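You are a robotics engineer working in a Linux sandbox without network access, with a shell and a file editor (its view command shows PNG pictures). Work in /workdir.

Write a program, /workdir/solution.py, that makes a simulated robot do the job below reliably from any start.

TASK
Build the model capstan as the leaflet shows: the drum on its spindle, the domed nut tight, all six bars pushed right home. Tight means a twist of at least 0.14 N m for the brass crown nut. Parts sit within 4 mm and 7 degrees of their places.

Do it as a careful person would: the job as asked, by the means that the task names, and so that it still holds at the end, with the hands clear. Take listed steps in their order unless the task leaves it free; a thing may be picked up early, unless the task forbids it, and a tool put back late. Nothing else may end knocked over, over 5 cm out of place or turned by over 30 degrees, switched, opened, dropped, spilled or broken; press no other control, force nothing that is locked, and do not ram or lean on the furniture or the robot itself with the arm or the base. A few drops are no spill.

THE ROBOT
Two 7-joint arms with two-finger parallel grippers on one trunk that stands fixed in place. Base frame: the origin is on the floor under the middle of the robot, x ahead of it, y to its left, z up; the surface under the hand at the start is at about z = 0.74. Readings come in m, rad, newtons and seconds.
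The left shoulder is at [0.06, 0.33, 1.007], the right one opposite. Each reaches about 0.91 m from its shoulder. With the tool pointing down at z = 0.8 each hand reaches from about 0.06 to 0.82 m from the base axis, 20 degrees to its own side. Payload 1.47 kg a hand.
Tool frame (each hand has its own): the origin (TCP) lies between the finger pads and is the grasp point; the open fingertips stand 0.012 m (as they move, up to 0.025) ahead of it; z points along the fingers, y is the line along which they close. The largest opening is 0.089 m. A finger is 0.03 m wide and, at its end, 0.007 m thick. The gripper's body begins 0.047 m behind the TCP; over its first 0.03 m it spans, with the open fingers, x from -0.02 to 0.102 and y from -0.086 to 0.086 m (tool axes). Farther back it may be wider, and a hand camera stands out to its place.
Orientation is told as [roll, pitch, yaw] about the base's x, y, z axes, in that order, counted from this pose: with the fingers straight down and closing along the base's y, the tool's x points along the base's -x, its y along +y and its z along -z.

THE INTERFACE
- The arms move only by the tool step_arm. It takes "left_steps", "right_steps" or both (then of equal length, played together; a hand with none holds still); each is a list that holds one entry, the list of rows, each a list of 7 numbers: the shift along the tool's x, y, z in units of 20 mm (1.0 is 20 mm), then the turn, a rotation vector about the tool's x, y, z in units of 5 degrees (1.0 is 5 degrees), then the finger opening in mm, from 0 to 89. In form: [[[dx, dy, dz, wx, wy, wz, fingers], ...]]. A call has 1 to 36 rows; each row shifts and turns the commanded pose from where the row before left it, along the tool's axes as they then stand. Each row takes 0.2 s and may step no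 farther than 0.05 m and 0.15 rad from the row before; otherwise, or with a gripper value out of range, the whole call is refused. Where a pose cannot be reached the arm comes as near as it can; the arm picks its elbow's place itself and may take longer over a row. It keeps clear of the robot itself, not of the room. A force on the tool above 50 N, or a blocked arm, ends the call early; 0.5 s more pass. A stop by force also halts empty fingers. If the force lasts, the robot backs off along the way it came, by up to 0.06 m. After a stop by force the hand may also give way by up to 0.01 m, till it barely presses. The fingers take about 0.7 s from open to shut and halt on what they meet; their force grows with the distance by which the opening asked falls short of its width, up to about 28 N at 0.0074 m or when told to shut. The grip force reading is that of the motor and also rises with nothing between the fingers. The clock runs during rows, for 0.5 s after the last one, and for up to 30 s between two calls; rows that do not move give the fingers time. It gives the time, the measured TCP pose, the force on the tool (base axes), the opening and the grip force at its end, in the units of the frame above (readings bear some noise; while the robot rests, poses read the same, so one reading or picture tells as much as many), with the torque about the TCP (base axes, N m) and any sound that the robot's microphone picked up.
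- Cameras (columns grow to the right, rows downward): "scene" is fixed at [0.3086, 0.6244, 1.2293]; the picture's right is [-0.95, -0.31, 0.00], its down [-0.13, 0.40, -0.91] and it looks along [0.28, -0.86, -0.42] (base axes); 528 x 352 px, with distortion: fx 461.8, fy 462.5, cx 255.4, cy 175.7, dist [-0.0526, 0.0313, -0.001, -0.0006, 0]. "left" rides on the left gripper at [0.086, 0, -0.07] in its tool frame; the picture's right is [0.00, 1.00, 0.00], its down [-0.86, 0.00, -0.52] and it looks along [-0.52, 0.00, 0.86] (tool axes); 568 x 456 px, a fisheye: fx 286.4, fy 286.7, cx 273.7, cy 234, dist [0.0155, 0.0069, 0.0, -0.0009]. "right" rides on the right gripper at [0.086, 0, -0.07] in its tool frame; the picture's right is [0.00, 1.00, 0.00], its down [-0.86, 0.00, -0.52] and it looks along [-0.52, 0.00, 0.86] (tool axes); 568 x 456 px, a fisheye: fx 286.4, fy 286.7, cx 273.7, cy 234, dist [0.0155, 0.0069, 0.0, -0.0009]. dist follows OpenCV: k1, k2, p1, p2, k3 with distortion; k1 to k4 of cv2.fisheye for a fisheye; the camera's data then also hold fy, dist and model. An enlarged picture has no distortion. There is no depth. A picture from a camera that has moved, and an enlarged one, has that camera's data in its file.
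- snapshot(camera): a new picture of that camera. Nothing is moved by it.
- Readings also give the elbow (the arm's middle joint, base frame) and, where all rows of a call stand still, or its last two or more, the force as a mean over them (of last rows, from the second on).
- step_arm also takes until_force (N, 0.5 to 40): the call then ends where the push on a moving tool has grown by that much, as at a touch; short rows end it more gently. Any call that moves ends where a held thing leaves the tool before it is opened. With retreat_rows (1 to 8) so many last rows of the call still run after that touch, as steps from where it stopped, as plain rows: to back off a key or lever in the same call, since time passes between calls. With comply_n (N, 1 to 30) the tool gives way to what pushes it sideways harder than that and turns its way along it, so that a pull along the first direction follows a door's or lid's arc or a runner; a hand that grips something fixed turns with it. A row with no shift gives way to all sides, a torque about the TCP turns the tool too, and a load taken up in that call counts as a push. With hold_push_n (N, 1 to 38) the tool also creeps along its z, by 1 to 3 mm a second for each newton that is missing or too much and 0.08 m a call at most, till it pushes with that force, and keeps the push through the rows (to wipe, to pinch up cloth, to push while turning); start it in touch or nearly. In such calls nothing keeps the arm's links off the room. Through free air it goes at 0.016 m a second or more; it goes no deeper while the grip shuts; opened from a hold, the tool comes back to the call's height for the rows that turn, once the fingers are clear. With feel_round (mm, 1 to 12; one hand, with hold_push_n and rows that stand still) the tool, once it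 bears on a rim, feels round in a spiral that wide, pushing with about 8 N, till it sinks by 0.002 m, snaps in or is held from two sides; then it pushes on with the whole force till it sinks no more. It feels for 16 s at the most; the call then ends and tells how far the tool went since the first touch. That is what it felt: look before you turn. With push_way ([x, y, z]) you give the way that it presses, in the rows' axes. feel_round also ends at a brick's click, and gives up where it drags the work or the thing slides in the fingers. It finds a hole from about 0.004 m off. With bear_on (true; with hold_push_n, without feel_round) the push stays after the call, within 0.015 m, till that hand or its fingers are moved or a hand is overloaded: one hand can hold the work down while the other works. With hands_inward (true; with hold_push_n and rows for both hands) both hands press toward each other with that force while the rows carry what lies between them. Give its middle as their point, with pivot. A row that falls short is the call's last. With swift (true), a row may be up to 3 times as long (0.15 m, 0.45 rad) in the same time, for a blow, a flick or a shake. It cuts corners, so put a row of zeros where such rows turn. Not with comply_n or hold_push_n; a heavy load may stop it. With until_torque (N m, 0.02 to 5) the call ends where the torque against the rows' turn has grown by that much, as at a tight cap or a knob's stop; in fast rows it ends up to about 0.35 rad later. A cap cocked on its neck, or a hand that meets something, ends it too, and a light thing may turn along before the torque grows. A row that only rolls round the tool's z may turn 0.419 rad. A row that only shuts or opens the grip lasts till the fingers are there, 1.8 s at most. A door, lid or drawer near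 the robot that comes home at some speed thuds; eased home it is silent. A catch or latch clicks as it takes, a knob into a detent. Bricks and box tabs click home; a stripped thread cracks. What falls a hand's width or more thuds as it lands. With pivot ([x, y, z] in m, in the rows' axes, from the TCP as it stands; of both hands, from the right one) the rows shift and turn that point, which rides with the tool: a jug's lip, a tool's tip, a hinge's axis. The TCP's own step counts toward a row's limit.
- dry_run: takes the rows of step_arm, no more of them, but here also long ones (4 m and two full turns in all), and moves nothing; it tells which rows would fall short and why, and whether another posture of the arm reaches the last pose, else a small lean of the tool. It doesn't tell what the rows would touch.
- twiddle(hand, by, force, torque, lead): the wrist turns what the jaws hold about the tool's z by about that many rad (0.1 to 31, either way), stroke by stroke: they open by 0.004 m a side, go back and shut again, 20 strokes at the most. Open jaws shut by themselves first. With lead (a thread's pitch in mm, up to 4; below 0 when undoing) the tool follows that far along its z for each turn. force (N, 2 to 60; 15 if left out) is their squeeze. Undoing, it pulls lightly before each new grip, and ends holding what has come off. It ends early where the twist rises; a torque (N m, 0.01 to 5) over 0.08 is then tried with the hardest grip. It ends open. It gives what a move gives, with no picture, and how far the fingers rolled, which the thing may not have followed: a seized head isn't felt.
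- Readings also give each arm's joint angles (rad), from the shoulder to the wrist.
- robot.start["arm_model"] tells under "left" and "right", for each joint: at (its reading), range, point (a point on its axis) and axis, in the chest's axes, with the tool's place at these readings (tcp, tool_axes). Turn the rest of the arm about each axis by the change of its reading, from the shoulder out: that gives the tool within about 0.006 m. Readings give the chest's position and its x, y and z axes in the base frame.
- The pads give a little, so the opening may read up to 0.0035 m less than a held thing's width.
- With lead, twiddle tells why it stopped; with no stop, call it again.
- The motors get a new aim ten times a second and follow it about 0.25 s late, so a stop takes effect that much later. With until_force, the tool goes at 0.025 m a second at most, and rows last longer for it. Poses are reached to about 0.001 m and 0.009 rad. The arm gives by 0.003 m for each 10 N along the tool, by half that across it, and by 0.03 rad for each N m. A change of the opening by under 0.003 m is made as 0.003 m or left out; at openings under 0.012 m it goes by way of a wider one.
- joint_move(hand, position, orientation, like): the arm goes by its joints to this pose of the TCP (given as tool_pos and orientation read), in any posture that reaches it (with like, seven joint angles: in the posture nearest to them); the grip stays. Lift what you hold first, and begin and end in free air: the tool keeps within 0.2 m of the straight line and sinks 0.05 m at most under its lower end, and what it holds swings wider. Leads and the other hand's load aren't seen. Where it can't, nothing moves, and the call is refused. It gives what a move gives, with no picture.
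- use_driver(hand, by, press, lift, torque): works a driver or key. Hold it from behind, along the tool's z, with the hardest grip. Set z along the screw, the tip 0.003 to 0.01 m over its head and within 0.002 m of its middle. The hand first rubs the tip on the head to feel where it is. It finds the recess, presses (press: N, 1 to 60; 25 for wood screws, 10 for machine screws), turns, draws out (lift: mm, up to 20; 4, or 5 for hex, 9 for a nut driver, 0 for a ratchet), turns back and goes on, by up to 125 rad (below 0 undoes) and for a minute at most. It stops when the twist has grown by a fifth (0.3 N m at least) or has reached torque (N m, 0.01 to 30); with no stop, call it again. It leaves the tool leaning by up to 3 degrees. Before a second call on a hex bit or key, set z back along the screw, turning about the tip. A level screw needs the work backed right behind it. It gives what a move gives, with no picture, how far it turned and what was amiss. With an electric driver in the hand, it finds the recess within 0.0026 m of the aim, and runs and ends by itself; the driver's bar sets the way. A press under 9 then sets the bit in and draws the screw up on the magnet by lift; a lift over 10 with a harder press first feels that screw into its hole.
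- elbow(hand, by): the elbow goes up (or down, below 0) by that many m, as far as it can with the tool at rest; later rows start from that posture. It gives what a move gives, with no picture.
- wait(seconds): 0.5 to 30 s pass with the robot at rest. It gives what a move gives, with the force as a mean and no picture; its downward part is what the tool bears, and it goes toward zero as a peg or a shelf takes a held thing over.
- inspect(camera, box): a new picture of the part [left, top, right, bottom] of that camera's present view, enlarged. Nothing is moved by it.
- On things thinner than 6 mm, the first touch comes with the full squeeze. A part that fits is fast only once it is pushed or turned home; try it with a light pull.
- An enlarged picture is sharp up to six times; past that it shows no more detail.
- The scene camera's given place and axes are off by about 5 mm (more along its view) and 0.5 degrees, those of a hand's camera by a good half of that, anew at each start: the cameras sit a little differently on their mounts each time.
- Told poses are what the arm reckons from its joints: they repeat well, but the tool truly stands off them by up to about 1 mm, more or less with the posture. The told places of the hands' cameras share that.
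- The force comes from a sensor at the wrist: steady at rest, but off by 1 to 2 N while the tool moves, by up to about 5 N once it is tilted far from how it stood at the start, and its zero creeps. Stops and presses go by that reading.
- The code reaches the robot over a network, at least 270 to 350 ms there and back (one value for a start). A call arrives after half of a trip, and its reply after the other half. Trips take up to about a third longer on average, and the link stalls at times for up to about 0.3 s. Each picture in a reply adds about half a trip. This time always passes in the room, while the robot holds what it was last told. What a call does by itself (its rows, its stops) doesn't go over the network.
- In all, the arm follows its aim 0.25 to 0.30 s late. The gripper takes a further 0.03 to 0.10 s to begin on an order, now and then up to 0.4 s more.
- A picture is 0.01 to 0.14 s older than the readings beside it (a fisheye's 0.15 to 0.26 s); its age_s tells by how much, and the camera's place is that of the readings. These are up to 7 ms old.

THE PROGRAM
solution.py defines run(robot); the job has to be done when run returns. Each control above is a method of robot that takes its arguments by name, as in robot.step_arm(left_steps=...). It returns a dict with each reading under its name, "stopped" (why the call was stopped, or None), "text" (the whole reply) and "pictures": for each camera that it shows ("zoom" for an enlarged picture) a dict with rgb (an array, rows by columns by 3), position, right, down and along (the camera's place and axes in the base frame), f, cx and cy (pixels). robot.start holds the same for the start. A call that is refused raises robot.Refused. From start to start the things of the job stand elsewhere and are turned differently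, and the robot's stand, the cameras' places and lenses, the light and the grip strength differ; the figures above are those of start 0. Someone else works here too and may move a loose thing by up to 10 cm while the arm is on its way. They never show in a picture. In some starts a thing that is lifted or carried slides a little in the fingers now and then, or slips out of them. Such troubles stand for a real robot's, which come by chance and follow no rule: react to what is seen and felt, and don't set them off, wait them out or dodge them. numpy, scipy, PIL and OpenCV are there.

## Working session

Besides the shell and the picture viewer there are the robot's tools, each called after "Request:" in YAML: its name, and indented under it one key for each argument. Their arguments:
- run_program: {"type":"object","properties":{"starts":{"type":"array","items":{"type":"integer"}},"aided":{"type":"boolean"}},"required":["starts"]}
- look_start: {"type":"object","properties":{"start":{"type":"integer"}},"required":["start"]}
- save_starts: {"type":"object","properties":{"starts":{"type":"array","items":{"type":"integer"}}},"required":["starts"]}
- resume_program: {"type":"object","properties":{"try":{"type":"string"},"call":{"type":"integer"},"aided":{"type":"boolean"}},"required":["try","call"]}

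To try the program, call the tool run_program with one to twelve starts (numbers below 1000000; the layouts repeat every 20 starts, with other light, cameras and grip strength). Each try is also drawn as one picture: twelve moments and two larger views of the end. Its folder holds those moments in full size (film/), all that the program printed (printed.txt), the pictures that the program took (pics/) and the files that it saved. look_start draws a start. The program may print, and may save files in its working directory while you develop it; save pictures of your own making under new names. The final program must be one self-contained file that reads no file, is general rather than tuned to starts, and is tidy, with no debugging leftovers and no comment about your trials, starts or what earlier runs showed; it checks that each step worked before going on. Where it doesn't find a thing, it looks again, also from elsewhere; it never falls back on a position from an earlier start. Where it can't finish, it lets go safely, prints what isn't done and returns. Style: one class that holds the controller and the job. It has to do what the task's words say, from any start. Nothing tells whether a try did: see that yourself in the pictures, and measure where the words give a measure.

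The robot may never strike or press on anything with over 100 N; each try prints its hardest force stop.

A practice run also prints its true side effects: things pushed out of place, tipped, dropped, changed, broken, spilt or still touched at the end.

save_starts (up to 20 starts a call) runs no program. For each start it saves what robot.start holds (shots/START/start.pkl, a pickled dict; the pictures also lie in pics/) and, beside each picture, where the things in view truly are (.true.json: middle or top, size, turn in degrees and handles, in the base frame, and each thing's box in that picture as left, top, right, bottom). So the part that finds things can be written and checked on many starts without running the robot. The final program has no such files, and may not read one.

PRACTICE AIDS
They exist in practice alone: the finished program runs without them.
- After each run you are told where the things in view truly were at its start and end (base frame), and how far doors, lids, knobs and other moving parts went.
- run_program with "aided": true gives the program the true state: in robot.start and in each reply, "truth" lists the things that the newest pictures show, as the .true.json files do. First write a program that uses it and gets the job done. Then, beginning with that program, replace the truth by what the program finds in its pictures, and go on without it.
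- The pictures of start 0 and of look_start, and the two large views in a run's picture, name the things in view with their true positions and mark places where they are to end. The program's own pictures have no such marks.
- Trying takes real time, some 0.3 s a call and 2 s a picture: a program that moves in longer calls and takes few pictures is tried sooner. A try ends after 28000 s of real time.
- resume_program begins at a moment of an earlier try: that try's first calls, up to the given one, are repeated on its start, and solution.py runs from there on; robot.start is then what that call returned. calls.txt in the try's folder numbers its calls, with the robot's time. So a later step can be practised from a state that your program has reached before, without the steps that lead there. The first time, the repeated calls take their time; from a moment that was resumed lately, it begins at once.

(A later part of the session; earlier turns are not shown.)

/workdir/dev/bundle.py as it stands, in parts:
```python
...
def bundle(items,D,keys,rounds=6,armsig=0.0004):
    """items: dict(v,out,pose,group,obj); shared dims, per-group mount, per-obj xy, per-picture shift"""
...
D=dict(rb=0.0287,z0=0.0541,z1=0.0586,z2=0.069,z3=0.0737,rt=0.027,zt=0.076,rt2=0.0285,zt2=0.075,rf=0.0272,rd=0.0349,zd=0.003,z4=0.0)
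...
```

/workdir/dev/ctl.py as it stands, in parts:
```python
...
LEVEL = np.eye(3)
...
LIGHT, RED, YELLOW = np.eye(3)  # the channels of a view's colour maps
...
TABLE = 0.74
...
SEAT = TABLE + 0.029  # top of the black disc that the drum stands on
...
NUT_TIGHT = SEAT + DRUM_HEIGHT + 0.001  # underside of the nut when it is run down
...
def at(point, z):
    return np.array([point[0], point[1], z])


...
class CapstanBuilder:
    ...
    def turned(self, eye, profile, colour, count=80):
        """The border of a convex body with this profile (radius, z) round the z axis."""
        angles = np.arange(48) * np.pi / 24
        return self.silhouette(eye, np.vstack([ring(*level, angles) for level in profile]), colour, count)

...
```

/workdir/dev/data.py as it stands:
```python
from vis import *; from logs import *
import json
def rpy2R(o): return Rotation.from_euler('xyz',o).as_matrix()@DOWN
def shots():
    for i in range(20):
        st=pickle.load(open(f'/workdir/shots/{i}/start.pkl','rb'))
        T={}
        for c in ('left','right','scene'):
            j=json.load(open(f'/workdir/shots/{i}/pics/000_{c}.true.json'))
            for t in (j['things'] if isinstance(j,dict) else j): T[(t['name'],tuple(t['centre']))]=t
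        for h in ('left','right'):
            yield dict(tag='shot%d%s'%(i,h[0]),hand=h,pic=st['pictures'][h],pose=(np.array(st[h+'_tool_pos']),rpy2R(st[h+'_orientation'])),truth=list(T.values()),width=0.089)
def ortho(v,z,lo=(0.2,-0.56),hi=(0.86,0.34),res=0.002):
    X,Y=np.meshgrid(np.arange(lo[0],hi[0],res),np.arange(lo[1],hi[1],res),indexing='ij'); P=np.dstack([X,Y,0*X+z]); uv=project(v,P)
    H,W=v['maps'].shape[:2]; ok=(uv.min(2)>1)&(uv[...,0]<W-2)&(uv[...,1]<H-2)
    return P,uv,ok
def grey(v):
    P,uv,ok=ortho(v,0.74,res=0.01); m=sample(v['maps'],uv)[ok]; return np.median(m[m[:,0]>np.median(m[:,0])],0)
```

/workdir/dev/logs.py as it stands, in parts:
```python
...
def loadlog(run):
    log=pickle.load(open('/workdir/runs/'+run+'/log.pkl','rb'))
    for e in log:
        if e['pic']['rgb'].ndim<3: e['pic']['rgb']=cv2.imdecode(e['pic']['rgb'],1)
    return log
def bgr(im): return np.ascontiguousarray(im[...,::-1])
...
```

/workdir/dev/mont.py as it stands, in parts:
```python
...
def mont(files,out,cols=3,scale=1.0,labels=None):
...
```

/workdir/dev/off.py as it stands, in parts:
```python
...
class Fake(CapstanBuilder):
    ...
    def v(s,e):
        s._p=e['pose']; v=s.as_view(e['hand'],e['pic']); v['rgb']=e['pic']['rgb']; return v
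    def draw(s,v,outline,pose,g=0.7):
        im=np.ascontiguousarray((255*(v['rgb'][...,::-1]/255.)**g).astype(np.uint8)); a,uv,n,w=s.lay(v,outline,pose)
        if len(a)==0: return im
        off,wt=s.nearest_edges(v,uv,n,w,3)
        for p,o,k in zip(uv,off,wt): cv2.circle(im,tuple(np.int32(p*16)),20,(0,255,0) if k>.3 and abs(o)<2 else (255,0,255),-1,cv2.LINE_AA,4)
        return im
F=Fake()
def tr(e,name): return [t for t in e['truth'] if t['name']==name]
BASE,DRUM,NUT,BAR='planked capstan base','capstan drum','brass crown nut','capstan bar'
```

```bash
cd /workdir; sed -n 520,980p dev/ctl.py
```

```text
        """Looks down on the capstan. Returns the angle and the radius of the middle of each bar in it."""
        def station():
            yaw = self.outward(RIGHT, self.axis) + 1.3
            place = self.short_of(RIGHT, self.axis, 0.045) + 0.06 * heading(yaw)
            return at(place, 0.96), tool_axes(yaw, 0.3)

        self.sight_base(RIGHT, self.capstan_outline, station)
        view = self.zoom(RIGHT, lambda eye: self.turned(eye, [(0.125, SOCKET - SEAT)], RED), (self.axis, LEVEL))
        angles = np.radians(np.arange(0, 360, 0.5))
        spokes = np.array([ring(radius, SOCKET, angles) for radius in np.linspace(0.095, 0.115, 8)])
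        wood = (self.sample(view["maps"], self.project(view, at(self.axis, 0) + spokes)) @ WOOD).mean(0)
        ridge = np.clip(wood - np.maximum(np.roll(wood, 11), np.roll(wood, -11)), 0, 0.3)
        score = sum(np.roll(ridge, shift) for shift in range(-4, 5)).reshape(6, -1).sum(0)
        bars = []
        for angle in angles[np.argmax(score)] + SIXTH * np.arange(6):
            guess = self.bar_pose(angle, BAR_HOME, DROOP)
            (place, axes), share, _ = self.fit([view], self.bar_end_outline, guess, (0.005, 0.003, 0, 0, 0, 0.03), 0.008)
            if share > 0.6 and np.abs(axes[:, 1] @ (place - self.axis)) < 0.004:
                bars.append((bearing(self.axis - place), span(place - self.axis)))
        if not bars:
            self.planks = self.plank_angle(view)
        return bars

    # ---------------------------------------------------------------- motion

    def read(self, reply):
        self.now.update(reply)
        return reply

    def pose(self, hand):
        roll, pitch, yaw = self.now[hand + "_orientation"]
        return np.array(self.now[hand + "_tool_pos"]), tool_axes(yaw, pitch, roll)

    def off_by(self, hand, pose):
        """How far the hand is from a pose, with a turn counted at a finger's length."""
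        place, axes = self.pose(hand)
        return max(np.linalg.norm(place - pose[0]), 0.06 * np.linalg.norm(turn_between(axes, pose[1])))

    @staticmethod
    def outward(hand, point):
        return bearing(point - SHOULDER[hand])

    def short_of(self, hand, point, least):
        """A point brought toward the shoulder by at least so much, and to within reach."""
        return point - max(least, span(point - SHOULDER[hand]) - REACH) * heading(self.outward(hand, point))

    def swing(self, hand, pose):
        """The hand's yaw from the arm's own direction. The wrist cannot pass through zero."""
        return (bearing(-pose[1][:, 0]) - self.outward(hand, pose[0])) % (2 * np.pi)

    def follow(self, hand, poses, **feel):
        """Steps through poses. Returns why a feeling move stopped, or None if it ran to its end."""
        for first in range(0, len(poses), 36):
            rows = []
            for pose in poses[first:first + 36]:
                shift, spin = compose(invert(self.aim[hand]), pose)
                rows.append([*(shift / 0.02).tolist(), *(np.degrees(turn_between(LEVEL, spin)) / 5).tolist(),
                             float(self.opening[hand])])
                self.aim[hand] = pose
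            reply = self.read(self.robot.step_arm(**{hand + "_steps": [rows]}, **feel))
            astray = self.off_by(hand, self.aim[hand]) > 0.004
            if reply["stopped"] or astray or "hold_push_n" in feel:
                self.aim[hand] = self.pose(hand)
            if hand in self.in_hand and self.now[hand + "_width"] < 0.004:
                del self.in_hand[hand]
                raise RuntimeError("the part slipped out of the fingers")
            if feel and (reply["stopped"] or "hold_push_n" in feel):
                return reply["stopped"]
            if reply["stopped"] or astray:
                raise RuntimeError(reply["stopped"] or f"the {hand} hand did not get where it was sent")
        return None

    @staticmethod
    def line(start, end, step, eased=True):
        spin = turn_between(start[1], end[1])
        count = int(max(np.linalg.norm(end[0] - start[0]) / step, np.linalg.norm(spin) / 0.09)) + 1
        shares = np.arange(1, count + 1) / count
        if eased:
            shares = (1 - np.cos(np.pi * shares)) / 2
        return [(start[0] + share * (end[0] - start[0]), start[1] @ turn(share * spin)) for share in shares]

    def go(self, hand, *way, step=0.012):
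        way = [self.aim[hand], *way]
        self.follow(hand, [pose for leg in zip(way, way[1:]) for pose in self.line(*leg, step)] + way[-1:])

    def settle(self, hand, pose):
        """Goes to a pose in free air and takes out what the arm is still off."""
        self.go(hand, pose)
        for _ in range(3):
            if self.off_by(hand, pose) > 0.00035:
                self.aim[hand] = self.pose(hand)
                self.go(hand, pose)

    def touch(self, hand, pose, force, step=0.004):
        """Moves toward a pose till something pushes back. Returns whether it did."""
        return bool(self.follow(hand, self.line(self.aim[hand], pose, step, eased=False), until_force=force))

    def travel(self, hand, pose):
        """Goes up, across on the robot's side of the table, away from the leaflets, and down."""
        start = self.aim[hand]
        ends = (start[0], pose[0])
        level = max(start[0][2], pose[0][2], CLEAR + self.hanging.get(hand, 0) * (hand in self.in_hand))
        near, far = sorted(ends, key=lambda end: end[0])
        corner = at((near[0], far[1]) if span(far - near) > 0.12 else (near + far) / 2, level)
        yaw = sum(sign * (self.swing(hand, end) + self.outward(hand, end[0])) for sign, end in ((-1, start), (1, pose)))
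        self.go(hand, (at(start[0], level), start[1]), (corner, turn(yaw / 2 * UP) @ start[1]),
                (at(pose[0], level), pose[1]), pose, step=0.018 if hand in self.in_hand else 0.028)

    def fingers(self, hand, opening):
        self.opening[hand] = opening
        self.follow(hand, [self.aim[hand]] * 3)
        return self.now[hand + "_width"]

    def park(self, hand):
        self.travel(hand, (at(PARKING[hand], HIGH), tool_axes(PARKING[hand][2])))

    def take_posture(self, hand):
        """Brings an arm to its first lookout with the wrist wound the way that the job needs."""
        x, y, yaw = LOOKOUTS[hand][0]
        self.read(self.robot.joint_move(hand=hand, position=[x, y, HIGH], orientation=[0.0, 0.0, yaw],
                                        like=POSTURE[hand]))
        self.aim[hand] = self.pose(hand)
        return self.off_by(hand, (at((x, y), HIGH), tool_axes(yaw))) < 0.01

    # ---------------------------------------------------------------- handling

    def held(self, hand):
        return compose(self.pose(hand), self.in_hand[hand])

    def holding_at(self, hand, pose):
        """The pose of the hand that puts what it holds at this pose."""
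        return compose(pose, invert(self.in_hand[hand]))

    def leaned(self, hand, place, axes):
        """A pose of the hand, with the wrist leaned toward the shoulder as far as reach demands."""
        beyond = span(place - WRIST * axes[:, 2] - SHOULDER[hand]) - REACH
        sideways = heading(self.outward(hand, place) - np.pi / 2)
        return place, turn(np.arcsin(np.clip(beyond / WRIST, 0, 0.7)) * sideways) @ axes

    def room(self, pose, opening):
        """How far the fingers and the gripper's body would be from the base and from loose things."""
        half = opening / 2000
        fingers = [(x, side * (half + out), z) for x in (-0.015, 0.015) for side in (-1, 1)
                   for out, z in ((0, 0.025), (0.008, 0.025), (0.015, 0), (0.035, -0.02), (0.042, -0.047))]
        body = [(x, y, -0.047) for x in (-0.02, 0.02, 0.06, 0.105) for y in (-0.05, 0, 0.05)]
        points = pose[0] + np.array(fingers + body) @ pose[1].T
        out = np.linalg.norm((points - self.axis)[:, :2], axis=1)
        gaps = [np.maximum(out - 1.3 * DECK_HALF, points[:, 2] - DECK),
                np.maximum(out - DRUM_RADIUS, points[:, 2] - SPINDLE_TIP)]
        return np.min(gaps)

    def roomiest(self, grasps, opening):
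        """The first of these poses that leaves the hand room, or else the one that leaves the most."""
        return max(grasps, key=lambda pose: min(self.room(pose, opening), 0.015))

    def drum_grasp(self, hand, foot, pitch):
        place = foot + (DRUM_HEIGHT - 0.01) * UP
        yaws = self.outward(hand, foot) + np.arange(0.55, 2.5, 0.2)
        return self.roomiest([self.leaned(hand, place, tool_axes(yaw, -pitch)) for yaw in yaws], 89)

    def nut_grasp(self, nut):
        place = nut[0] + 0.0275 * UP
        yaws = self.outward(RIGHT, place) + np.array([1.2, 1.6, 0.8, 2.0, 2.4, 0.45, 2.8, 3.2])
        return self.roomiest([self.leaned(RIGHT, place, tool_axes(yaw)) for yaw in yaws], 45)

    def bar_grasp(self, bar):
        yaw = self.outward(RIGHT, bar[0]) + LEAST_SWING
        place, axes = self.leaned(RIGHT, bar[0], tool_axes(yaw + (bearing(bar[1][:, 0]) - yaw) % np.pi))
        return place - max(0.015, TABLE + 0.0275 - place[2]) * axes[:, 2], axes

    def grip(self, hand, pose, opening, width):
        """Comes in along the fingers from a little way off and shuts them on a thing of this width."""
        self.opening[hand] = opening
        self.settle(hand, compose(pose, (-0.03 * UP, LEVEL)))
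        if self.touch(hand, pose, 6):
            raise RuntimeError("the fingers met something on their way in")
        if abs(self.fingers(hand, 0) - width) > 0.004:
            raise RuntimeError("the fingers did not shut on the part")

    def pick(self, hand, outline, pose, spread, grasp, opening, width):
        """Measures a thing from close by, grips it and notes how it sits in the fingers."""
        self.opening[hand] = max(opening, 50)
        self.travel(hand, compose(grasp(pose), (-(0.04 + width / 2) * UP, LEVEL)))
        pose, share, _ = self.fit([self.zoom(hand, outline, pose)], outline, pose, spread)
        if share < 0.45:
            raise RuntimeError("the part is no longer where it was seen")
        self.grip(hand, grasp(pose), opening, width)
        place, axes = compose(invert(self.pose(hand)), pose)
        tilt = np.arctan2(-axes[0, 2], -axes[2, 2])
        self.in_hand[hand] = place * (1, 0, 1), turn([0, tilt, 0]) @ FINGERS_DOWN
        self.picked_at[hand] = self.held(hand)
        self.hanging[hand] = self.pose(hand)[0][2] - pose[0][2] - 0.02

    def let_go(self, hand):
        """Opens the fingers a little and draws them back."""
        self.in_hand.pop(hand, None)
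        if self.opening[hand] == 0:
            self.fingers(hand, min(89, 1000 * self.now[hand + "_width"] + 16))
        if self.aim[hand][0][2] < CLEAR:
            place, axes = compose(self.aim[hand], (-0.03 * UP, LEVEL))
            self.go(hand, (place, axes), (at(place, max(place[2], CLEAR)), axes))
        self.opening[hand] = 89

    def put_back(self, hand):
        """Sets what the hand holds down where it was picked up, and lets go."""
        if hand in self.in_hand:
            place, axes = self.picked_at[hand]
            self.travel(hand, self.holding_at(hand, (place + 0.03 * UP, axes)))
            self.touch(hand, self.holding_at(hand, (place - 0.005 * UP, axes)), 3)
        self.let_go(hand)

    def lower_on_spindle(self, hand, yaw, seat, slack):
        """Lowers the held drum or nut over the spindle, feeling for the way. Returns whether it went on."""
        def over(z):
            return self.holding_at(hand, (at(self.axis, z), turn(yaw * UP)))

        self.settle(hand, over(SPINDLE_TIP + 0.01))
        for _ in range(3):
            place, axes = self.aim[hand]
            self.touch(hand, (at(place, over(seat - 0.008)[0][2]), axes), 4, 0.003)
            if self.held(hand)[0][2] < seat + slack:
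                return True
            self.follow(hand, [self.aim[hand]] * 5, hold_push_n=6, feel_round=3, push_way=(axes.T @ -UP).tolist())
        place, axes = self.aim[hand]
        self.go(hand, (at(place, over(SPINDLE_TIP + 0.02)[0][2]), axes))
        return False

    # ---------------------------------------------------------------- the job
    # Each step looks at the model, returns True if its part is built, and else does what comes next.

    def mount_drum(self):
        self.axis = self.find(LEFT, "base", self.find_base)[0]
        if self.drum_is_seated():
            self.park(LEFT)
            return True
        drum = self.calibrate(LEFT, self.drum_outline, self.find(LEFT, "drum", self.find_drum))
        pitch = np.clip((span(self.axis - SHOULDER[LEFT]) - 0.63) / 0.2, 0.5, 0.85)
        self.pick(LEFT, self.drum_outline, drum, STANDING, lambda pose: self.drum_grasp(LEFT, pose[0], pitch),
                  89, 2 * DRUM_RADIUS)

        def yaw():
            return self.outward(LEFT, self.axis) + 0.55

        def station():
            return self.holding_at(LEFT, (at(self.axis, SPINDLE_TIP + 0.022), turn(yaw() * UP)))

        for _ in range(4):
            self.sight_base(LEFT, self.disc_outline, station)
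            self.sight_held(LEFT, self.drum_outline, (0.005, 0.001, 0.005, 0.01, 0.1, 0), 0.4)
            if self.lower_on_spindle(LEFT, yaw(), SEAT, 0.015):
                self.let_go(LEFT)
                return False
        raise RuntimeError("the drum does not go onto the spindle")

    def drum_is_seated(self):
        guess = self.axis, LEVEL
        view = self.zoom(LEFT, self.capstan_outline, guess)
        return self.fit([view], self.capstan_outline, guess, STANDING_ROUGHLY)[1] > 0.55

    def draw_near(self, nut_on):
        """Slides the base toward the right shoulder if the upright hand would not reach over it."""
        if span(self.axis - SHOULDER[RIGHT]) < REACH + 0.004:
            return
        top, width = (NUT_TIGHT + 0.025, NUT_WIDTH) if nut_on else (SEAT + DRUM_HEIGHT - 0.004, 2 * DRUM_RADIUS)

        def grasp():
            pitch = (span(self.axis - SHOULDER[RIGHT]) - REACH) / 0.2 + 0.1
            return at(self.axis, top), tool_axes(self.outward(RIGHT, self.axis) + 0.45, -pitch)

        self.sight_base(RIGHT, self.capstan_outline, lambda: compose(grasp(), (-0.07 * UP, LEVEL)))
        place, axes = grasp()
        self.grip(RIGHT, (place, axes), 89, width)
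        self.go(RIGHT, (self.short_of(RIGHT, place, 0), axes), step=0.004)
        self.axis = self.short_of(RIGHT, self.axis, 0)
        self.let_go(RIGHT)

    def side_station(self):
        """A pose from which the fingers, even when shut, hide little of the drum."""
        yaw = self.outward(RIGHT, self.axis) + 1.4
        return at(self.axis - 0.035 * heading(yaw) + 0.075 * heading(yaw + np.pi / 2), CLEAR), tool_axes(yaw)

    def nut_height(self):
        """The height of the nut's underside on the spindle, or None if it is not there."""
        self.sight_base(RIGHT, self.capstan_outline, self.side_station)
        guess = at(self.axis, NUT_TIGHT + 0.003), LEVEL
        view = self.zoom(RIGHT, self.nut_outline, guess, 0.008)
        pose, share, _ = self.fit([view], self.nut_outline, guess, (0.0002, 0.0002, 0.005, 0, 0, 0), 0.008)
        return pose[0][2] if share > 0.3 else None

    def mount_nut(self):
        if RIGHT not in self.calibrated:
            self.sight_base(RIGHT, self.capstan_outline, self.side_station)
            self.draw_near(False)
            self.axis = self.calibrate(RIGHT, self.capstan_outline, (self.axis, LEVEL))[0]
        height = self.nut_height()
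        if height is not None and self.nut_stopped and height < NUT_TIGHT + 0.0015:
            return True
        self.draw_near(height is not None)
        if height is None:
            self.place_nut()
        else:
            self.turn_nut(height)
        return False

    def place_nut(self):
        self.nut_stopped = False
        nut = self.find(RIGHT, "crown nut", self.find_nut)
        self.pick(RIGHT, self.nut_outline, nut, STANDING, self.nut_grasp, 45, NUT_WIDTH)

        def yaw():
            return self.outward(RIGHT, self.axis) + 1.2

        def station():
            place = at(self.short_of(RIGHT, self.axis, 0), SPINDLE_TIP + 0.02)
            return self.holding_at(RIGHT, (place, turn(yaw() * UP)))

        for _ in range(4):
            self.sight_base(RIGHT, self.capstan_outline, station)
            self.sight_held(RIGHT, self.nut_outline, (0.001, 0.001, 0.002, 0, 0, 0), 0.15)
            if self.lower_on_spindle(RIGHT, yaw(), SPINDLE_TIP - 0.004, 0.002):
                self.let_go(RIGHT)
                return
        raise RuntimeError("the nut does not go onto the thread")

    def turn_nut(self, height):
        """Runs the nut down; one that has jammed high up on the thread is first backed off."""
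        pose = at(self.axis, height + 0.0265), tool_axes(self.outward(RIGHT, self.axis) + 1.2)
        self.opening[RIGHT] = 45
        self.travel(RIGHT, compose(pose, (-0.03 * UP, LEVEL)))
        self.grip(RIGHT, pose, 45, NUT_WIDTH)
        way = -0.3 if self.nut_stopped else 1.0
        reply = self.read(self.robot.twiddle(hand=RIGHT, by=20 * way, lead=float(np.sign(way)), torque=NUT_TWIST))
        self.nut_stopped = way > 0 and "torque" in (reply["stopped"] or "")
        self.aim[RIGHT] = self.pose(RIGHT)
        self.let_go(RIGHT)

    def bar_pose(self, angle, radius, droop=0.0):
        """A bar that points at the drum's axis along heading(angle), with its middle this far out."""
        place = at(self.axis - radius * heading(angle), SOCKET - droop * (radius - 0.02))
        return place, turn(angle * UP) @ turn([0, -droop, 0])

    def mount_bars(self):
        bars = self.survey_bars()
        loose = [bar for bar in bars if bar[1] > BAR_HOME + 0.0013]
        if len(bars) == 6 and not loose:
            return True
        self.draw_near(True)
        first = self.outward(RIGHT, self.axis) + LEAST_SWING
        handy = sorted((bar for bar in bars if (bar[0] - first + 0.08) % (2 * np.pi) < SIXTH + 0.16),
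                       key=lambda bar: (bar in loose, wrap(bar[0] - first)))
        if handy and (handy[-1] in loose or wrap(handy[-1][0] - first) > 0.1):
            angle = self.grip_mounted_bar(*handy[-1])
        else:
            angle = self.insert_bar([bar[0] for bar in bars])
            bars.append((angle, BAR_HOME))
        angle = self.turn_drum(angle, first)
        if len(bars) == 6:
            angle = self.turn_drum(angle, self.resting_angle())
        self.push_home(angle)
        self.let_go(RIGHT)
        return False

    def resting_angle(self):
        """The farthest angle that the hand can turn a bar back to, with a pair of bars along the planks.

        Loose bars lag a little behind the turning drum; turning it back at the end squares them again.
        """
        outward = self.outward(RIGHT, self.axis)
        most = outward + np.interp(span(self.axis - SHOULDER[RIGHT]), (0.665, REACH), (2.1, 1.6))
        most = min(most, max(2.3, outward + 1.5))
        return most - (most - self.planks) % SIXTH

    def grip_mounted_bar(self, angle, radius):
        bar = self.bar_pose(angle, radius, DROOP)
        pose = bar[0] + 0.015 * UP, tool_axes(angle)
        self.opening[RIGHT] = 26
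        self.travel(RIGHT, compose(pose, (-0.03 * UP, LEVEL)))
        self.grip(RIGHT, pose, 26, BAR_WIDTH)
        self.push_home(angle)
        return angle

    def insert_bar(self, taken):
        """Fetches a bar and pushes it home in a free socket. Returns the angle at which it went in."""
        bar = self.find(RIGHT, "next bar", self.find_bar)
        self.pick(RIGHT, self.bar_outline, bar, LYING, self.bar_grasp, 26, BAR_WIDTH)
        for lift in (0, 0, 0.001, -0.001, 0.002):
            view = self.sight_base(RIGHT, self.capstan_outline, self.side_station)
            angle, plain = self.socket_angle(view, self.axis)
            last = self.outward(RIGHT, self.axis) + LEAST_SWING + SIXTH + 0.12
            angle = last - (last - angle) % SIXTH
            if plain < 0.3 or any(abs(wrap(angle - other)) < SIXTH / 2 for other in taken):
                raise RuntimeError("no free socket faces the hand")

            def along(radius):
                place, axes = self.bar_pose(angle, radius)
                return self.holding_at(RIGHT, (place + lift * UP, axes))

            self.travel(RIGHT, along(0.122))
            self.sight_held(RIGHT, self.bar_outline, (0.005, 0.0005, 0.004, 0, 0.1, 0.005), 0.4)
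            self.settle(RIGHT, along(0.092))
            self.touch(RIGHT, along(BAR_HOME - 0.004), 3.5, 0.002)
            if span(self.held(RIGHT)[0] - self.axis) < BAR_HOME + 0.003:
                self.axis = at(self.held(RIGHT)[0] + BAR_HOME * heading(angle), SEAT)
                del self.in_hand[RIGHT]
                return angle
            self.go(RIGHT, along(0.1), step=0.004)
        raise RuntimeError("the bar does not go into the socket")

    def push_home(self, angle):
        place, axes = self.aim[RIGHT]
        if not self.touch(RIGHT, (place + 0.02 * heading(angle), axes), 3.5, 0.001):
            raise RuntimeError("the bar met no stop in its socket")

    def turn_drum(self, angle, goal):
        """Turns the drum by the gripped bar, a little past the goal and back to take out the play."""
        sweep = wrap(goal - angle)
        place, axes = self.aim[RIGHT]
        arm = place - self.axis - 0.0007 * heading(angle)
        past = sweep + 0.04 * np.sign(sweep)
        steps = [*(past * (1 - np.cos(np.linspace(0, np.pi, 33))) / 2), (past + sweep) / 2, sweep, sweep]
        self.follow(RIGHT, [(self.axis + turn(step * UP) @ arm, turn(step * UP) @ axes) for step in steps])
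        return angle + sweep

    def attempt(self, hand, name, step, rounds):
        """Repeats a step till it finds its part built, setting down what it holds after each mishap."""
        for _ in range(rounds):
            try:
                if step():
                    return True
            except (RuntimeError, self.robot.Refused) as problem:
                print(f"{name}: {problem}")
                self.recover(hand)
        return False

    def recover(self, hand):
        for action in (self.put_back, self.let_go):
            try:
                self.aim[hand] = self.pose(hand)
                return action(hand)
            except (RuntimeError, self.robot.Refused) as problem:
                print(f"letting go: {problem}")

    def build(self):
        steps = [(RIGHT, "right arm ready", lambda: self.take_posture(RIGHT), 2),
                 (LEFT, "left arm ready", lambda: self.take_posture(LEFT), 2),
                 (LEFT, "drum on the spindle", self.mount_drum, 8),
                 (RIGHT, "nut tight", self.mount_nut, 14),
                 (RIGHT, "six bars home", self.mount_bars, 22)]
        while steps and self.attempt(*steps[0]):
            steps.pop(0)
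        for hand in SHOULDER:
            self.attempt(hand, "hand clear", lambda: self.park(hand) or True, 2)
        print("not done: " + ", ".join(step[1] for step in steps) if steps else "the capstan is built")


def run(robot):
    CapstanBuilder(robot).build()
```

```bash
cd /workdir; cat dev/wrap.py dev/logs.py dev/off.py dev/mk.sh dev/bundle.py
```

```text
# ------------------------------------------------------------------ development logging
import pickle, sys, time, traceback
NAMES = {'capstan_outline': ('planked capstan base', SEAT), 'disc_outline': ('planked capstan base', SEAT),
         'drum_outline': ('capstan drum', -0.038), 'nut_outline': ('brass crown nut', -0.0085),
         'bar_outline': ('capstan bar', 0), 'bar_end_outline': ('capstan bar', 0)}
class Logged(CapstanBuilder):
    def __init__(s, robot):
        s.log = []; s.events = []; s.T = None; s.depth = 0
        super().__init__(robot)
    def ev(s, *a):
        s.events.append('%6.1f ' % s.now['clock'] + ' '.join(str(x) for x in a))
    def read(s, r):
        super().read(r)
        if 'truth' in r and r.get('pictures'): s.T = r['truth']
        odd = [l for l in r['text'].split('\n') if not l.startswith(('clock', 'left_', 'right_', 'chest')) and 'joints allow' not in l and not r.get('pictures')]
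        if odd:
            h = 'right' if 'right' in r['text'].split('clock')[0] or 'left' not in ' '.join(odd) else 'left'
            s.ev('>', sys._getframe(2).f_code.co_name, ' / '.join(l[:110] for l in odd), s.now[h + '_tool_pos'], s.now[h + '_force'])
        return r
    def as_view(s, hand, pic):
        v = super().as_view(hand, pic); p = dict(pic); p['rgb'] = cv2.imencode('.jpg', pic['rgb'], [1, 97, cv2.IMWRITE_JPEG_SAMPLING_FACTOR, cv2.IMWRITE_JPEG_SAMPLING_FACTOR_444])[1]
        v['n'] = len(s.log)
        s.log.append(dict(tag=sys._getframe(2).f_code.co_name + ('W' if 'dist' in pic else ''), hand=hand, pic=p, pose=s.pose(hand), width=s.now[hand + '_width'],
                          truth=s.T, clock=s.now['clock'], error=s.mount_error[hand].copy(), fits=[]))
        return v
    def fit(s, views, outline, pose, spread, *a):
        p, q, e = super().fit(views, outline, pose, spread, *a); name = outline.__name__; who = sys._getframe(1).f_code.co_name; err = ''
        if s.T and name in NAMES:
            ts = [t for t in s.T if t['name'] == NAMES[name][0]]; z = NAMES[name][1]
            if ts:
                t = min(ts, key=lambda t: np.linalg.norm(t['centre'] - p[0])); c = np.array(t['centre']); c = at(c, z) if z > 0 else c + z * UP
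                err = 'err %s tilt %s/%.1f' % ((views[0]['tool'][1].T @ (p[0] - c) * 1000).round(1), t['tilt'], np.degrees(np.arccos(min(1, abs(p[1][2, 2])))))
        s.log[views[-1]['n']]['fits'].append((name, pose, p, q, spread))
        if who != 'find_bar' and (who != 'survey_bars' or q > 0.4):
            s.ev('#%d' % views[-1]['n'], who, name[:-8], 'q%.2f' % q, p[0].round(4), err, (e * 1000).round(1) if len(a) > 1 else '')
        return p, q, e
    def shine(s, view, nut):
        x = super().shine(view, nut)
        if view['fisheye'] is None: s.ev('shine %.2f' % x)
        return x
    def socket_angle(s, view, axis):
        a, q = super().socket_angle(view, axis); t = [t for t in s.T or [] if t['name'] == 'capstan drum']
        s.ev('socket q%.2f' % q, 'err %.1f' % np.degrees(wrap(a - np.radians(t[0]['yaw']), SIXTH)) if t else ''); return a, q
    def survey_bars(s):
        b = super().survey_bars(); o = s.outward(RIGHT, s.axis)
        s.ev('BARS', [(round(np.degrees(wrap(a - o))), round(float(r) * 1000, 1)) for a, r in b], 'planks %.0f' % np.degrees(s.planks)); return b
    def push_home(s, a):
        p = s.pose(RIGHT)[0]; super().push_home(a); s.ev('pushed %.1f' % (np.linalg.norm(s.pose(RIGHT)[0] - p) * 1000))
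    def sight_held(s, hand, *a):
        old = s.in_hand[hand]; super().sight_held(hand, *a); new = s.in_hand[hand]
        s.ev('held', (new[0] * 1000).round(1), 'slid', ((new[0] - old[0]) * 1000).round(1), np.degrees(turn_between(old[1], new[1])).round(1))
    def recover(s, hand):
        s.ev('PROBLEM', sys.exc_info()[1], [f.name for f in traceback.extract_tb(sys.exc_info()[2])][1:]); super().recover(hand)
def run(robot):
    j = Logged(robot)
    try: j.build()
    finally:
        pickle.dump(j.log, open('log.pkl', 'wb')); open('events.txt', 'w').write('\n'.join(j.events) + '\n')
import pickle,cv2,numpy as np,sys
sys.path.insert(0,'/workdir/dev')
from mont import mont
def loadlog(run):
    log=pickle.load(open('/workdir/runs/'+run+'/log.pkl','rb'))
    for e in log:
        if e['pic']['rgb'].ndim<3: e['pic']['rgb']=cv2.imdecode(e['pic']['rgb'],1)
    return log
def bgr(im): return np.ascontiguousarray(im[...,::-1])
if __name__=='__main__':
    log=loadlog(sys.argv[1]); cols=int(sys.argv[2]); sc=float(sys.argv[3]); ims=[];lab=[]
    for t in sys.argv[4:]:
        n,_,k=t.partition(':'); e=[e for e in log if e['tag']==n][int(k or 0)]
        ims.append(bgr(e['pic']['rgb'])); lab.append(t)
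    mont(ims,'/workdir/dev/a.png',cols,sc,lab)
from ctl import *
from data import shots
from logs import *
import time
class Fake(CapstanBuilder):
    def __init__(s): s.mount_error={h:np.zeros(6) for h in SHOULDER}
    def pose(s,h): return s._p
    def v(s,e):
        s._p=e['pose']; v=s.as_view(e['hand'],e['pic']); v['rgb']=e['pic']['rgb']; return v
    def draw(s,v,outline,pose,g=0.7):
        im=np.ascontiguousarray((255*(v['rgb'][...,::-1]/255.)**g).astype(np.uint8)); a,uv,n,w=s.lay(v,outline,pose)
        if len(a)==0: return im
        off,wt=s.nearest_edges(v,uv,n,w,3)
        for p,o,k in zip(uv,off,wt): cv2.circle(im,tuple(np.int32(p*16)),20,(0,255,0) if k>.3 and abs(o)<2 else (255,0,255),-1,cv2.LINE_AA,4)
        return im
F=Fake()
def tr(e,name): return [t for t in e['truth'] if t['name']==name]
BASE,DRUM,NUT,BAR='planked capstan base','capstan drum','brass crown nut','capstan bar'
#!/bin/bash
cd /workdir; cat dev/ctl.py dev/wrap.py $1 > solution.py; python -m pyflakes dev/ctl.py 2>/dev/null; python -c "import solution"
from off import *
def bundle(items,D,keys,rounds=6,armsig=0.0004):
    """items: dict(v,out,pose,group,obj); shared dims, per-group mount, per-obj xy, per-picture shift"""
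    groups=sorted({I['group'] for I in items}); objs=sorted({I['obj'] for I in items}); nk=len(keys)
    og=nk; oo=og+6*len(groups); op=oo+3*len(objs); n=op+3*len(items)
    sig=np.r_[[0.002]*nk,([.004]*3+[.005]*3)*len(groups),[.0003,.0003,1e-5]*len(objs),[armsig]*3*len(items)]; x=np.zeros(n); D0=dict(D)
    for I in items:
        g=og+6*groups.index(I['group'])
        if not x[g:g+3].any():
            p,q,_=F.fit([I['v']],I['out'],I['pose'],[.01]*3+[0]*3); x[g:g+3]=-I['v']['tool'][1].T@(p[0]-I['pose'][0])
    for it in range(rounds):
        A=np.diag(1/sig**2); b=-x/sig**2; qs=[]
        for i,I in enumerate(items):
            g=og+6*groups.index(I['group']); o=oo+3*objs.index(I['obj']); k=op+3*i
            v=F.remounted(I['v'],x[g:g+6]); p=(I['pose'][0]+x[o:o+3]+x[k:k+3],I['pose'][1]); I['vv'],I['pp']=v,p
            a,uv,nr,w=F.lay(v,I['out'],p); reach=[12,8,6,5][min(it,3)]; off,wt=F.nearest_edges(v,uv,nr,w,reach); W=wt/(1+(off/(reach/2))**2)**2/9; cols=[]; qs.append(np.mean(wt*(abs(off)<2)))
            for key in keys:
                D[key]+=1e-5; a2,uv2,_,_=F.lay(v,I['out'],p); D[key]-=1e-5
                cols.append(np.clip(((uv2-uv)*nr).sum(1)/1e-5,-3e4,3e4) if len(a2)==len(a) else 0*off)
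            P=a@p[1].T+p[0]
            for e in np.eye(6): cols.append(((F.project(F.remounted(v,1e-5*e),P)-uv)*nr).sum(1)/1e-5)
            sh=[((F.project(v,P+1e-5*e)-uv)*nr).sum(1)/1e-5 for e in np.eye(3)]
            J=np.column_stack(cols+sh+sh); idx=np.r_[0:nk,g:g+6,o:o+3,k:k+3]
            A[np.ix_(idx,idx)]+=J.T*W@J; b[idx]+=J.T*W@off
        x+=np.linalg.solve(A,b)
        for j,key in enumerate(keys): D[key]=D0[key]+x[j]
    sd=np.sqrt(np.diag(np.linalg.inv(A)))
    print(' '.join('%s=%.2f(%.2f)'%(k,D[k]*1000,sd[j]*1000) for j,k in enumerate(keys)))
    for j,g in enumerate(groups): print(g,(x[og+6*j:og+6*j+6]*1000).round(1))
    print('q',np.round(np.percentile(qs,[0,25,50,75,100]),2),'arm rms',(x[op:].reshape(-1,3).std(0)*1000).round(2))
D=dict(rb=0.0287,z0=0.0541,z1=0.0586,z2=0.069,z3=0.0737,rt=0.027,zt=0.076,rt2=0.0285,zt2=0.075,rf=0.0272,rd=0.0349,zd=0.003,z4=0.0)
def head(eye):
    top=F.turned(eye,[(D['rb'],D['z3']),(D['rt2'],D['zt2']),(D['rt'],D['zt'])],RED)
    far=np.argsort(top[0,:,:2]@eye[:2])[:32]
    return np.hstack([*[F.rim(eye,D['rb'],D['z%d'%i],YELLOW*s) for i,s in enumerate((1,-1,1,-1))],top[:,np.sort(far)]])
def drum(eye): return np.hstack([head(eye),F.rim(eye,D['rf'],D['z4'],-LIGHT)])
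def seated(eye): return np.hstack([head(eye),F.rim(eye,D['rd'],-D['zd'],-LIGHT,1.0)])
def disc(eye): return F.turned(eye,[(D['rd'],-D['zd']),(D['rd'],0)],-LIGHT)
```

```bash
cd /workdir; cat > dev/show.py <<'E'
import sys
from off import *
# python show.py RUN cols scale n n n ... ; n+ draws fits
log=loadlog(sys.argv[1]); cols=int(sys.argv[2]); sc=float(sys.argv[3]); ims=[];lab=[]
for t in sys.argv[4:]:
    e=log[int(t.rstrip('+'))]
    if t.endswith('+') and e['fits']:
        F.mount_error[e['hand']]=e['error']; v=F.v(e); name,g,p,q,_=max(e['fits'],key=lambda f:f[3])
        ims.append(F.draw(v,getattr(F,name),p)); lab.append('%s %s q%.2f'%(t,e['tag'],q))
    else:
        ims.append(bgr(e['pic']['rgb'])); lab.append(t+' '+e['tag'])
mont(ims,'/workdir/dev/a.png',cols,sc,lab)
E
cd dev; python show.py 015_start0 3 0.6 21 24+ 25+ 27+ 29 29+ 55+ 37 63; cat mont.py
```

```text
import sys,cv2,numpy as np
def mont(files,out,cols=3,scale=1.0,labels=None):
    ims=[cv2.imread(f) if isinstance(f,str) else f for f in files]
    h=max(i.shape[0] for i in ims); w=max(i.shape[1] for i in ims)
    rows=(len(ims)+cols-1)//cols
    M=np.zeros((rows*h,cols*w,3),np.uint8)
    for k,i in enumerate(ims):
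        i=i.copy()
        if labels: cv2.putText(i,str(labels[k]),(5,18),0,0.6,(0,255,0),2)
        M[k//cols*h:k//cols*h+i.shape[0],k%cols*w:k%cols*w+i.shape[1]]=i
    if scale!=1: M=cv2.resize(M,None,fx=scale,fy=scale,interpolation=cv2.INTER_AREA if scale<1 else cv2.INTER_CUBIC)
    cv2.imwrite(out,M)
if __name__=='__main__':
    mont(sys.argv[4:],sys.argv[1],int(sys.argv[2]),float(sys.argv[3]),[f.split('/')[-1][:-4] for f in sys.argv[4:]])
```

View /workdir/dev/a.png

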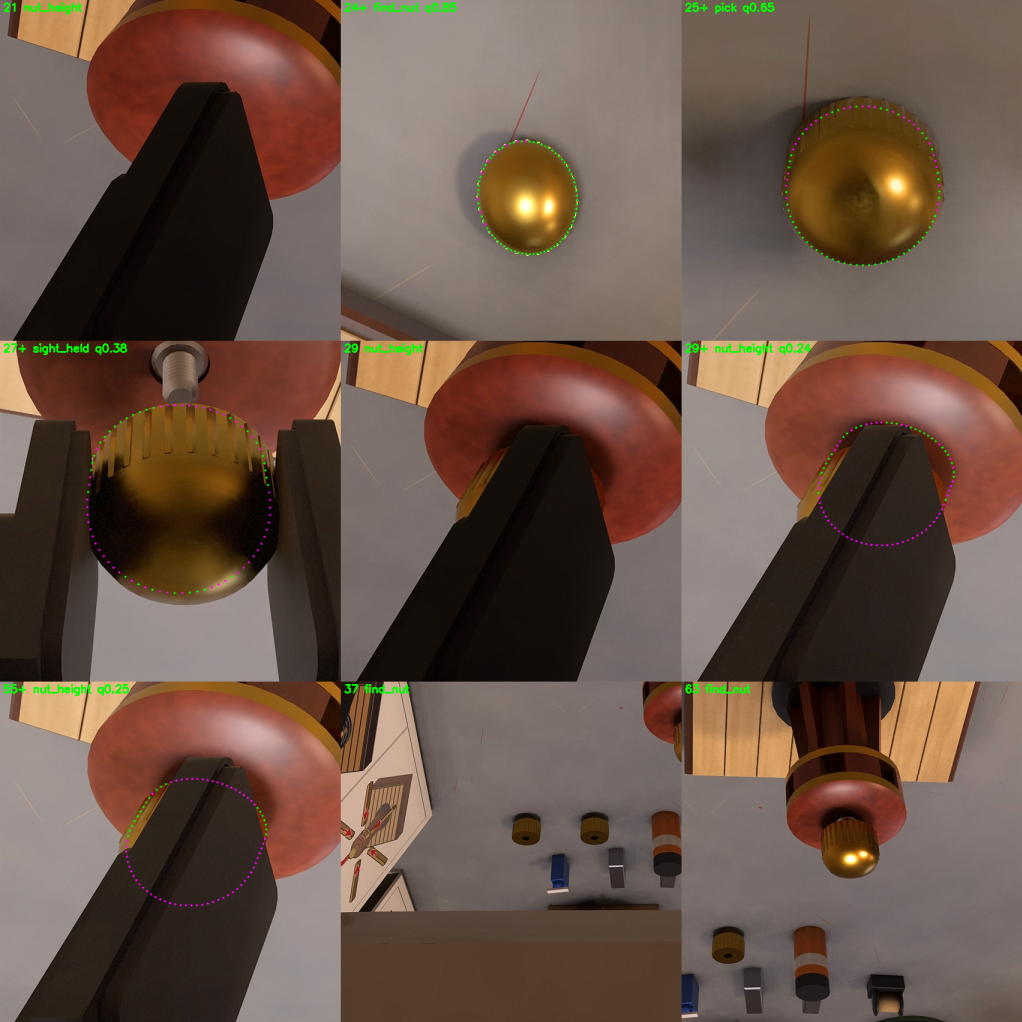

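```bash
cd /workdir/dev; cat t9.py | head -40; cat > n1.py <<'E'
from off import *
for r in ['014_start0','014_start3','014_start7','014_start10','011_start16','011_start19','011_start5']:
    log=loadlog(r); print(r,[ (i,e['tag']) for i,e in enumerate(log) if 'nut' in e['tag'] or 'crown' in e['tag']])
e=loadlog('015_start0')[25]; print(tr(e,NUT))
E
python n1.py
```

```text
from bundle import *
items=[]
for run in ('014_start0','014_start3','014_start7','014_start10','011_start16','011_start19','011_start5'):
    for e in loadlog(run):
        tag=e['tag']
        if tag in('mdrum','drum'): name,out,z=DRUM,drum,TABLE
        elif tag in('mdisc','disc'): name,out,z=BASE,disc,SEAT
        elif tag in('cal','nutdrum'): name,out,z=DRUM,seated,SEAT
        else: continue
        c=at(tr(e,name)[0]['centre'],z); items.append(dict(v=F.v(e),out=out,pose=(c,LEVEL),group=run+e['hand'],obj=run+name+str(c)))
bundle(items,D,['rb','z0','z1','z2','z3','rt','zt','rt2','zt2','rf','rd','zd'],10)
mont([F.draw(items[i]['vv'],items[i]['out'],items[i]['pp']) for i in (2,9,59)],'a.png',3,0.9)
014_start0 [(4, 'crown')]
014_start3 [(4, 'crown')]
014_start7 [(4, 'crown')]
014_start10 [(4, 'crown')]
011_start16 [(11, 'nutW'), (12, 'nut'), (13, 'nutgrip'), (14, 'nutheldW'), (15, 'nutheld'), (16, 'nutdrum'), (17, 'nutdone')]
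011_start19 [(11, 'nutW'), (12, 'nutW'), (13, 'nut'), (14, 'nutgrip'), (15, 'nutheldW'), (16, 'nutheld'), (17, 'nutdrum'), (18, 'nutdone')]
011_start5 [(11, 'nutW'), (12, 'nut'), (13, 'nutgrip'), (14, 'nutheldW'), (15, 'nutheld'), (16, 'nutdrum'), (17, 'nutdone')]
[{'name': 'brass crown nut', 'centre': [0.504, -0.181, 0.748], 'size': [0.026, 0.026, 0.017], 'yaw': 45.0, 'tilt': 0, 'foot_top_z': [0.74, 0.757]}]
```

```bash
cd /workdir/dev; cat > n1.py <<'E'
from off import *
ims=[];lab=[]
for r,ks in [('011_start16',(12,15,17)),('011_start19',(13,16,18)),('011_start5',(12,15,17))]:
    log=loadlog(r)
    for k in ks: ims.append((255*(bgr(log[k]['pic']['rgb'])/255.)**0.7).astype(np.uint8)); lab.append(r+' '+log[k]['tag'])
mont(ims,'a.png',3,0.65,lab)
E
python n1.py
```

```text
(no output)
```

View /workdir/dev/a.png

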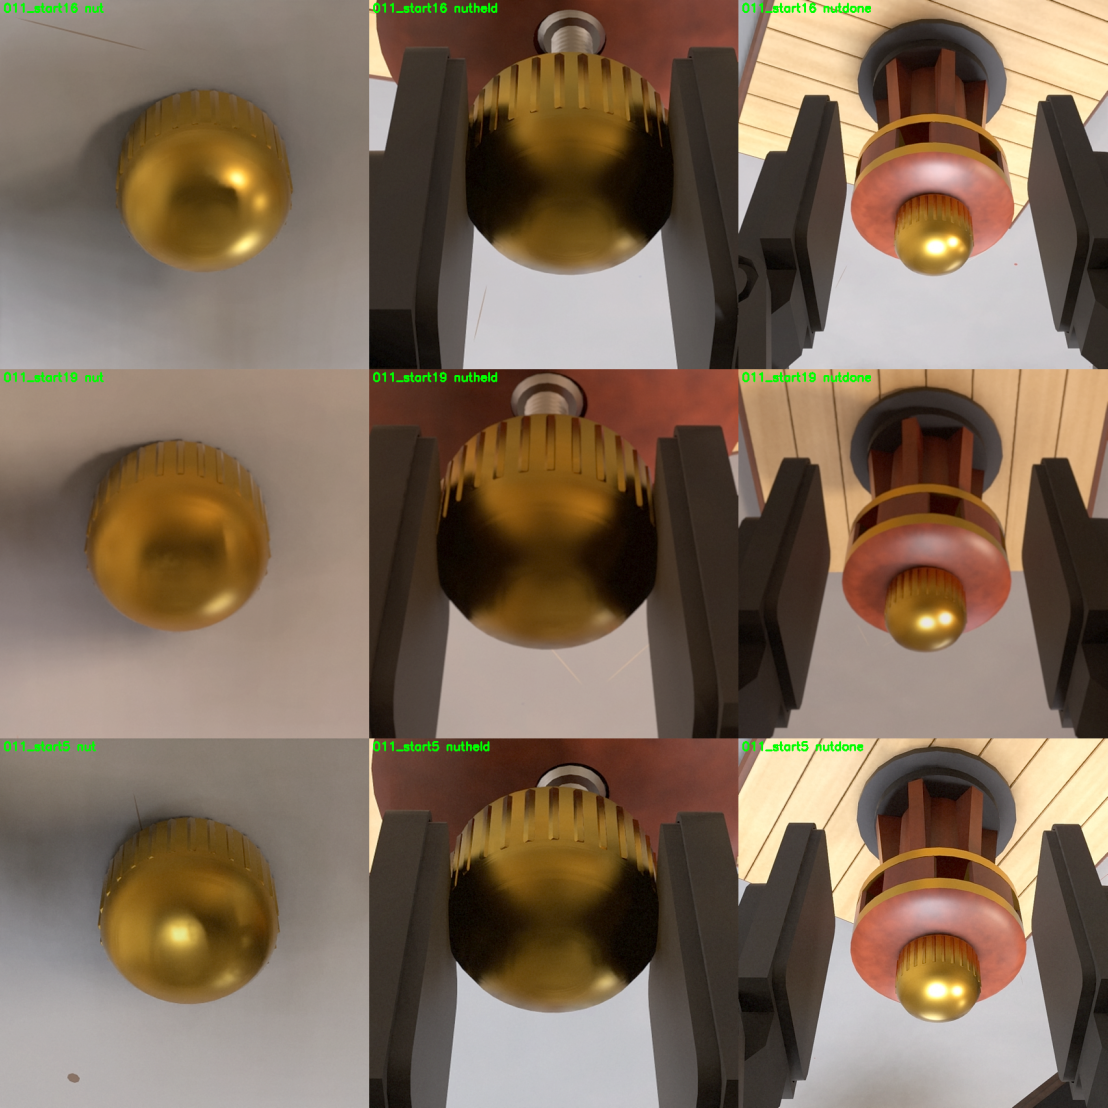

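```bash
cd /workdir/dev; cat > n2.py <<'E'
from bundle import *
D.update(rb=0.0286,z0=0.0526,z1=0.058,z2=0.0678,z3=0.0728,rt=0.0253,zt=0.076,rt2=0.0289,zt2=0.0731,rf=0.0268,rd=0.0348,zd=0.004)
D.update(nr=0.013,nz=0.0,nd=0.013,nh=0.007,nt=0.0175,nr2=0.013)
import sys
K=float(sys.argv[1])
def nut(eye):
    dome=[(D['nd']*np.cos(a),D['nh']+(D['nt']-D['nh'])*np.sin(a)) for a in np.linspace(0,np.pi/2,10)]
    b=F.turned(eye,[(D['nr'],D['nz']),*dome],YELLOW)
    b[2][b[0,:,2]>0.004]=YELLOW-K*LIGHT
    return b
items=[]
for run in ('011_start16','011_start19','011_start5'):
    for e in loadlog(run):
        tag=e['tag']
        if e['hand']!='right': continue
        if tag in('cal','nutdrum'): name,out,z=DRUM,seated,SEAT
        elif tag=='nut': name,out,z=NUT,nut,TABLE
        elif tag=='nutdone': name,out,z=NUT,nut,NUT_TIGHT
        else: continue
        c=at(tr(e,name)[0]['centre'],z); items.append(dict(v=F.v(e),out=out,pose=(c,LEVEL),group=run+e['hand'],obj=run+name+str(c)))
log=loadlog('015_start0')
for k in (17,18,19,20,25,24,63,26):
    e=log[k]; name,out,z=(NUT,nut,TABLE) if k in(24,25) else (NUT,nut,0.852) if k==63 else (DRUM,seated,SEAT)
    c=at(tr(e,name)[0]['centre'],z); items.append(dict(v=F.v(e),out=out,pose=(c,LEVEL),group='15',obj='15'+name+str(c)))
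bundle(items,D,['nr','nz','nd','nh','nt'],10)
N=[I for I in items if I['out'] is nut]
mont([F.draw(I['vv'],I['out'],I['pp']) for I in N],'a.png',3,0.65)
E
python n2.py 0; python n2.py 1.0;python n2.py 0.5
```

```text
nr=13.01(0.06) nz=-0.09(0.31) nd=13.15(0.06) nh=8.12(0.42) nt=17.93(0.36)
011_start16right [ 3.6 -2.  -4.7  0.8 -2.1  1.9]
011_start19right [-2.1  1.  -0.5 -5.6  1.6 -1.4]
011_start5right [ 0.2  0.2 -4.1 -1.3  4.3 -2.3]
15 [ 0.4 -1.8 -0.8 -0.3 -1.5 -0.7]
q [0.67 0.76 0.84 0.87 0.99] arm rms [0.2  0.19 0.16]
nr=12.95(0.06) nz=-0.20(0.31) nd=13.08(0.06) nh=8.62(0.41) nt=17.87(0.36)
011_start16right [ 3.5 -2.  -4.7  0.8 -2.1  1.9]
011_start19right [-2.1  1.  -0.5 -5.6  1.7 -1.1]
011_start5right [ 0.1  0.2 -4.  -1.3  4.3 -2.1]
15 [ 0.3 -1.8 -0.8 -0.2 -1.3 -0.7]
q [0.71 0.76 0.84 0.88 1.  ] arm rms [0.19 0.19 0.15]
nr=12.98(0.06) nz=-0.16(0.31) nd=13.10(0.06) nh=8.42(0.42) nt=17.97(0.36)
011_start16right [ 3.5 -2.  -4.7  0.7 -2.1  1.9]
011_start19right [-2.1  1.  -0.5 -5.6  1.7 -1.2]
011_start5right [ 0.1  0.2 -4.  -1.3  4.3 -2.1]
15 [ 0.3 -1.8 -0.8 -0.2 -1.4 -0.7]
q [0.71 0.77 0.84 0.87 0.99] arm rms [0.19 0.19 0.16]
```

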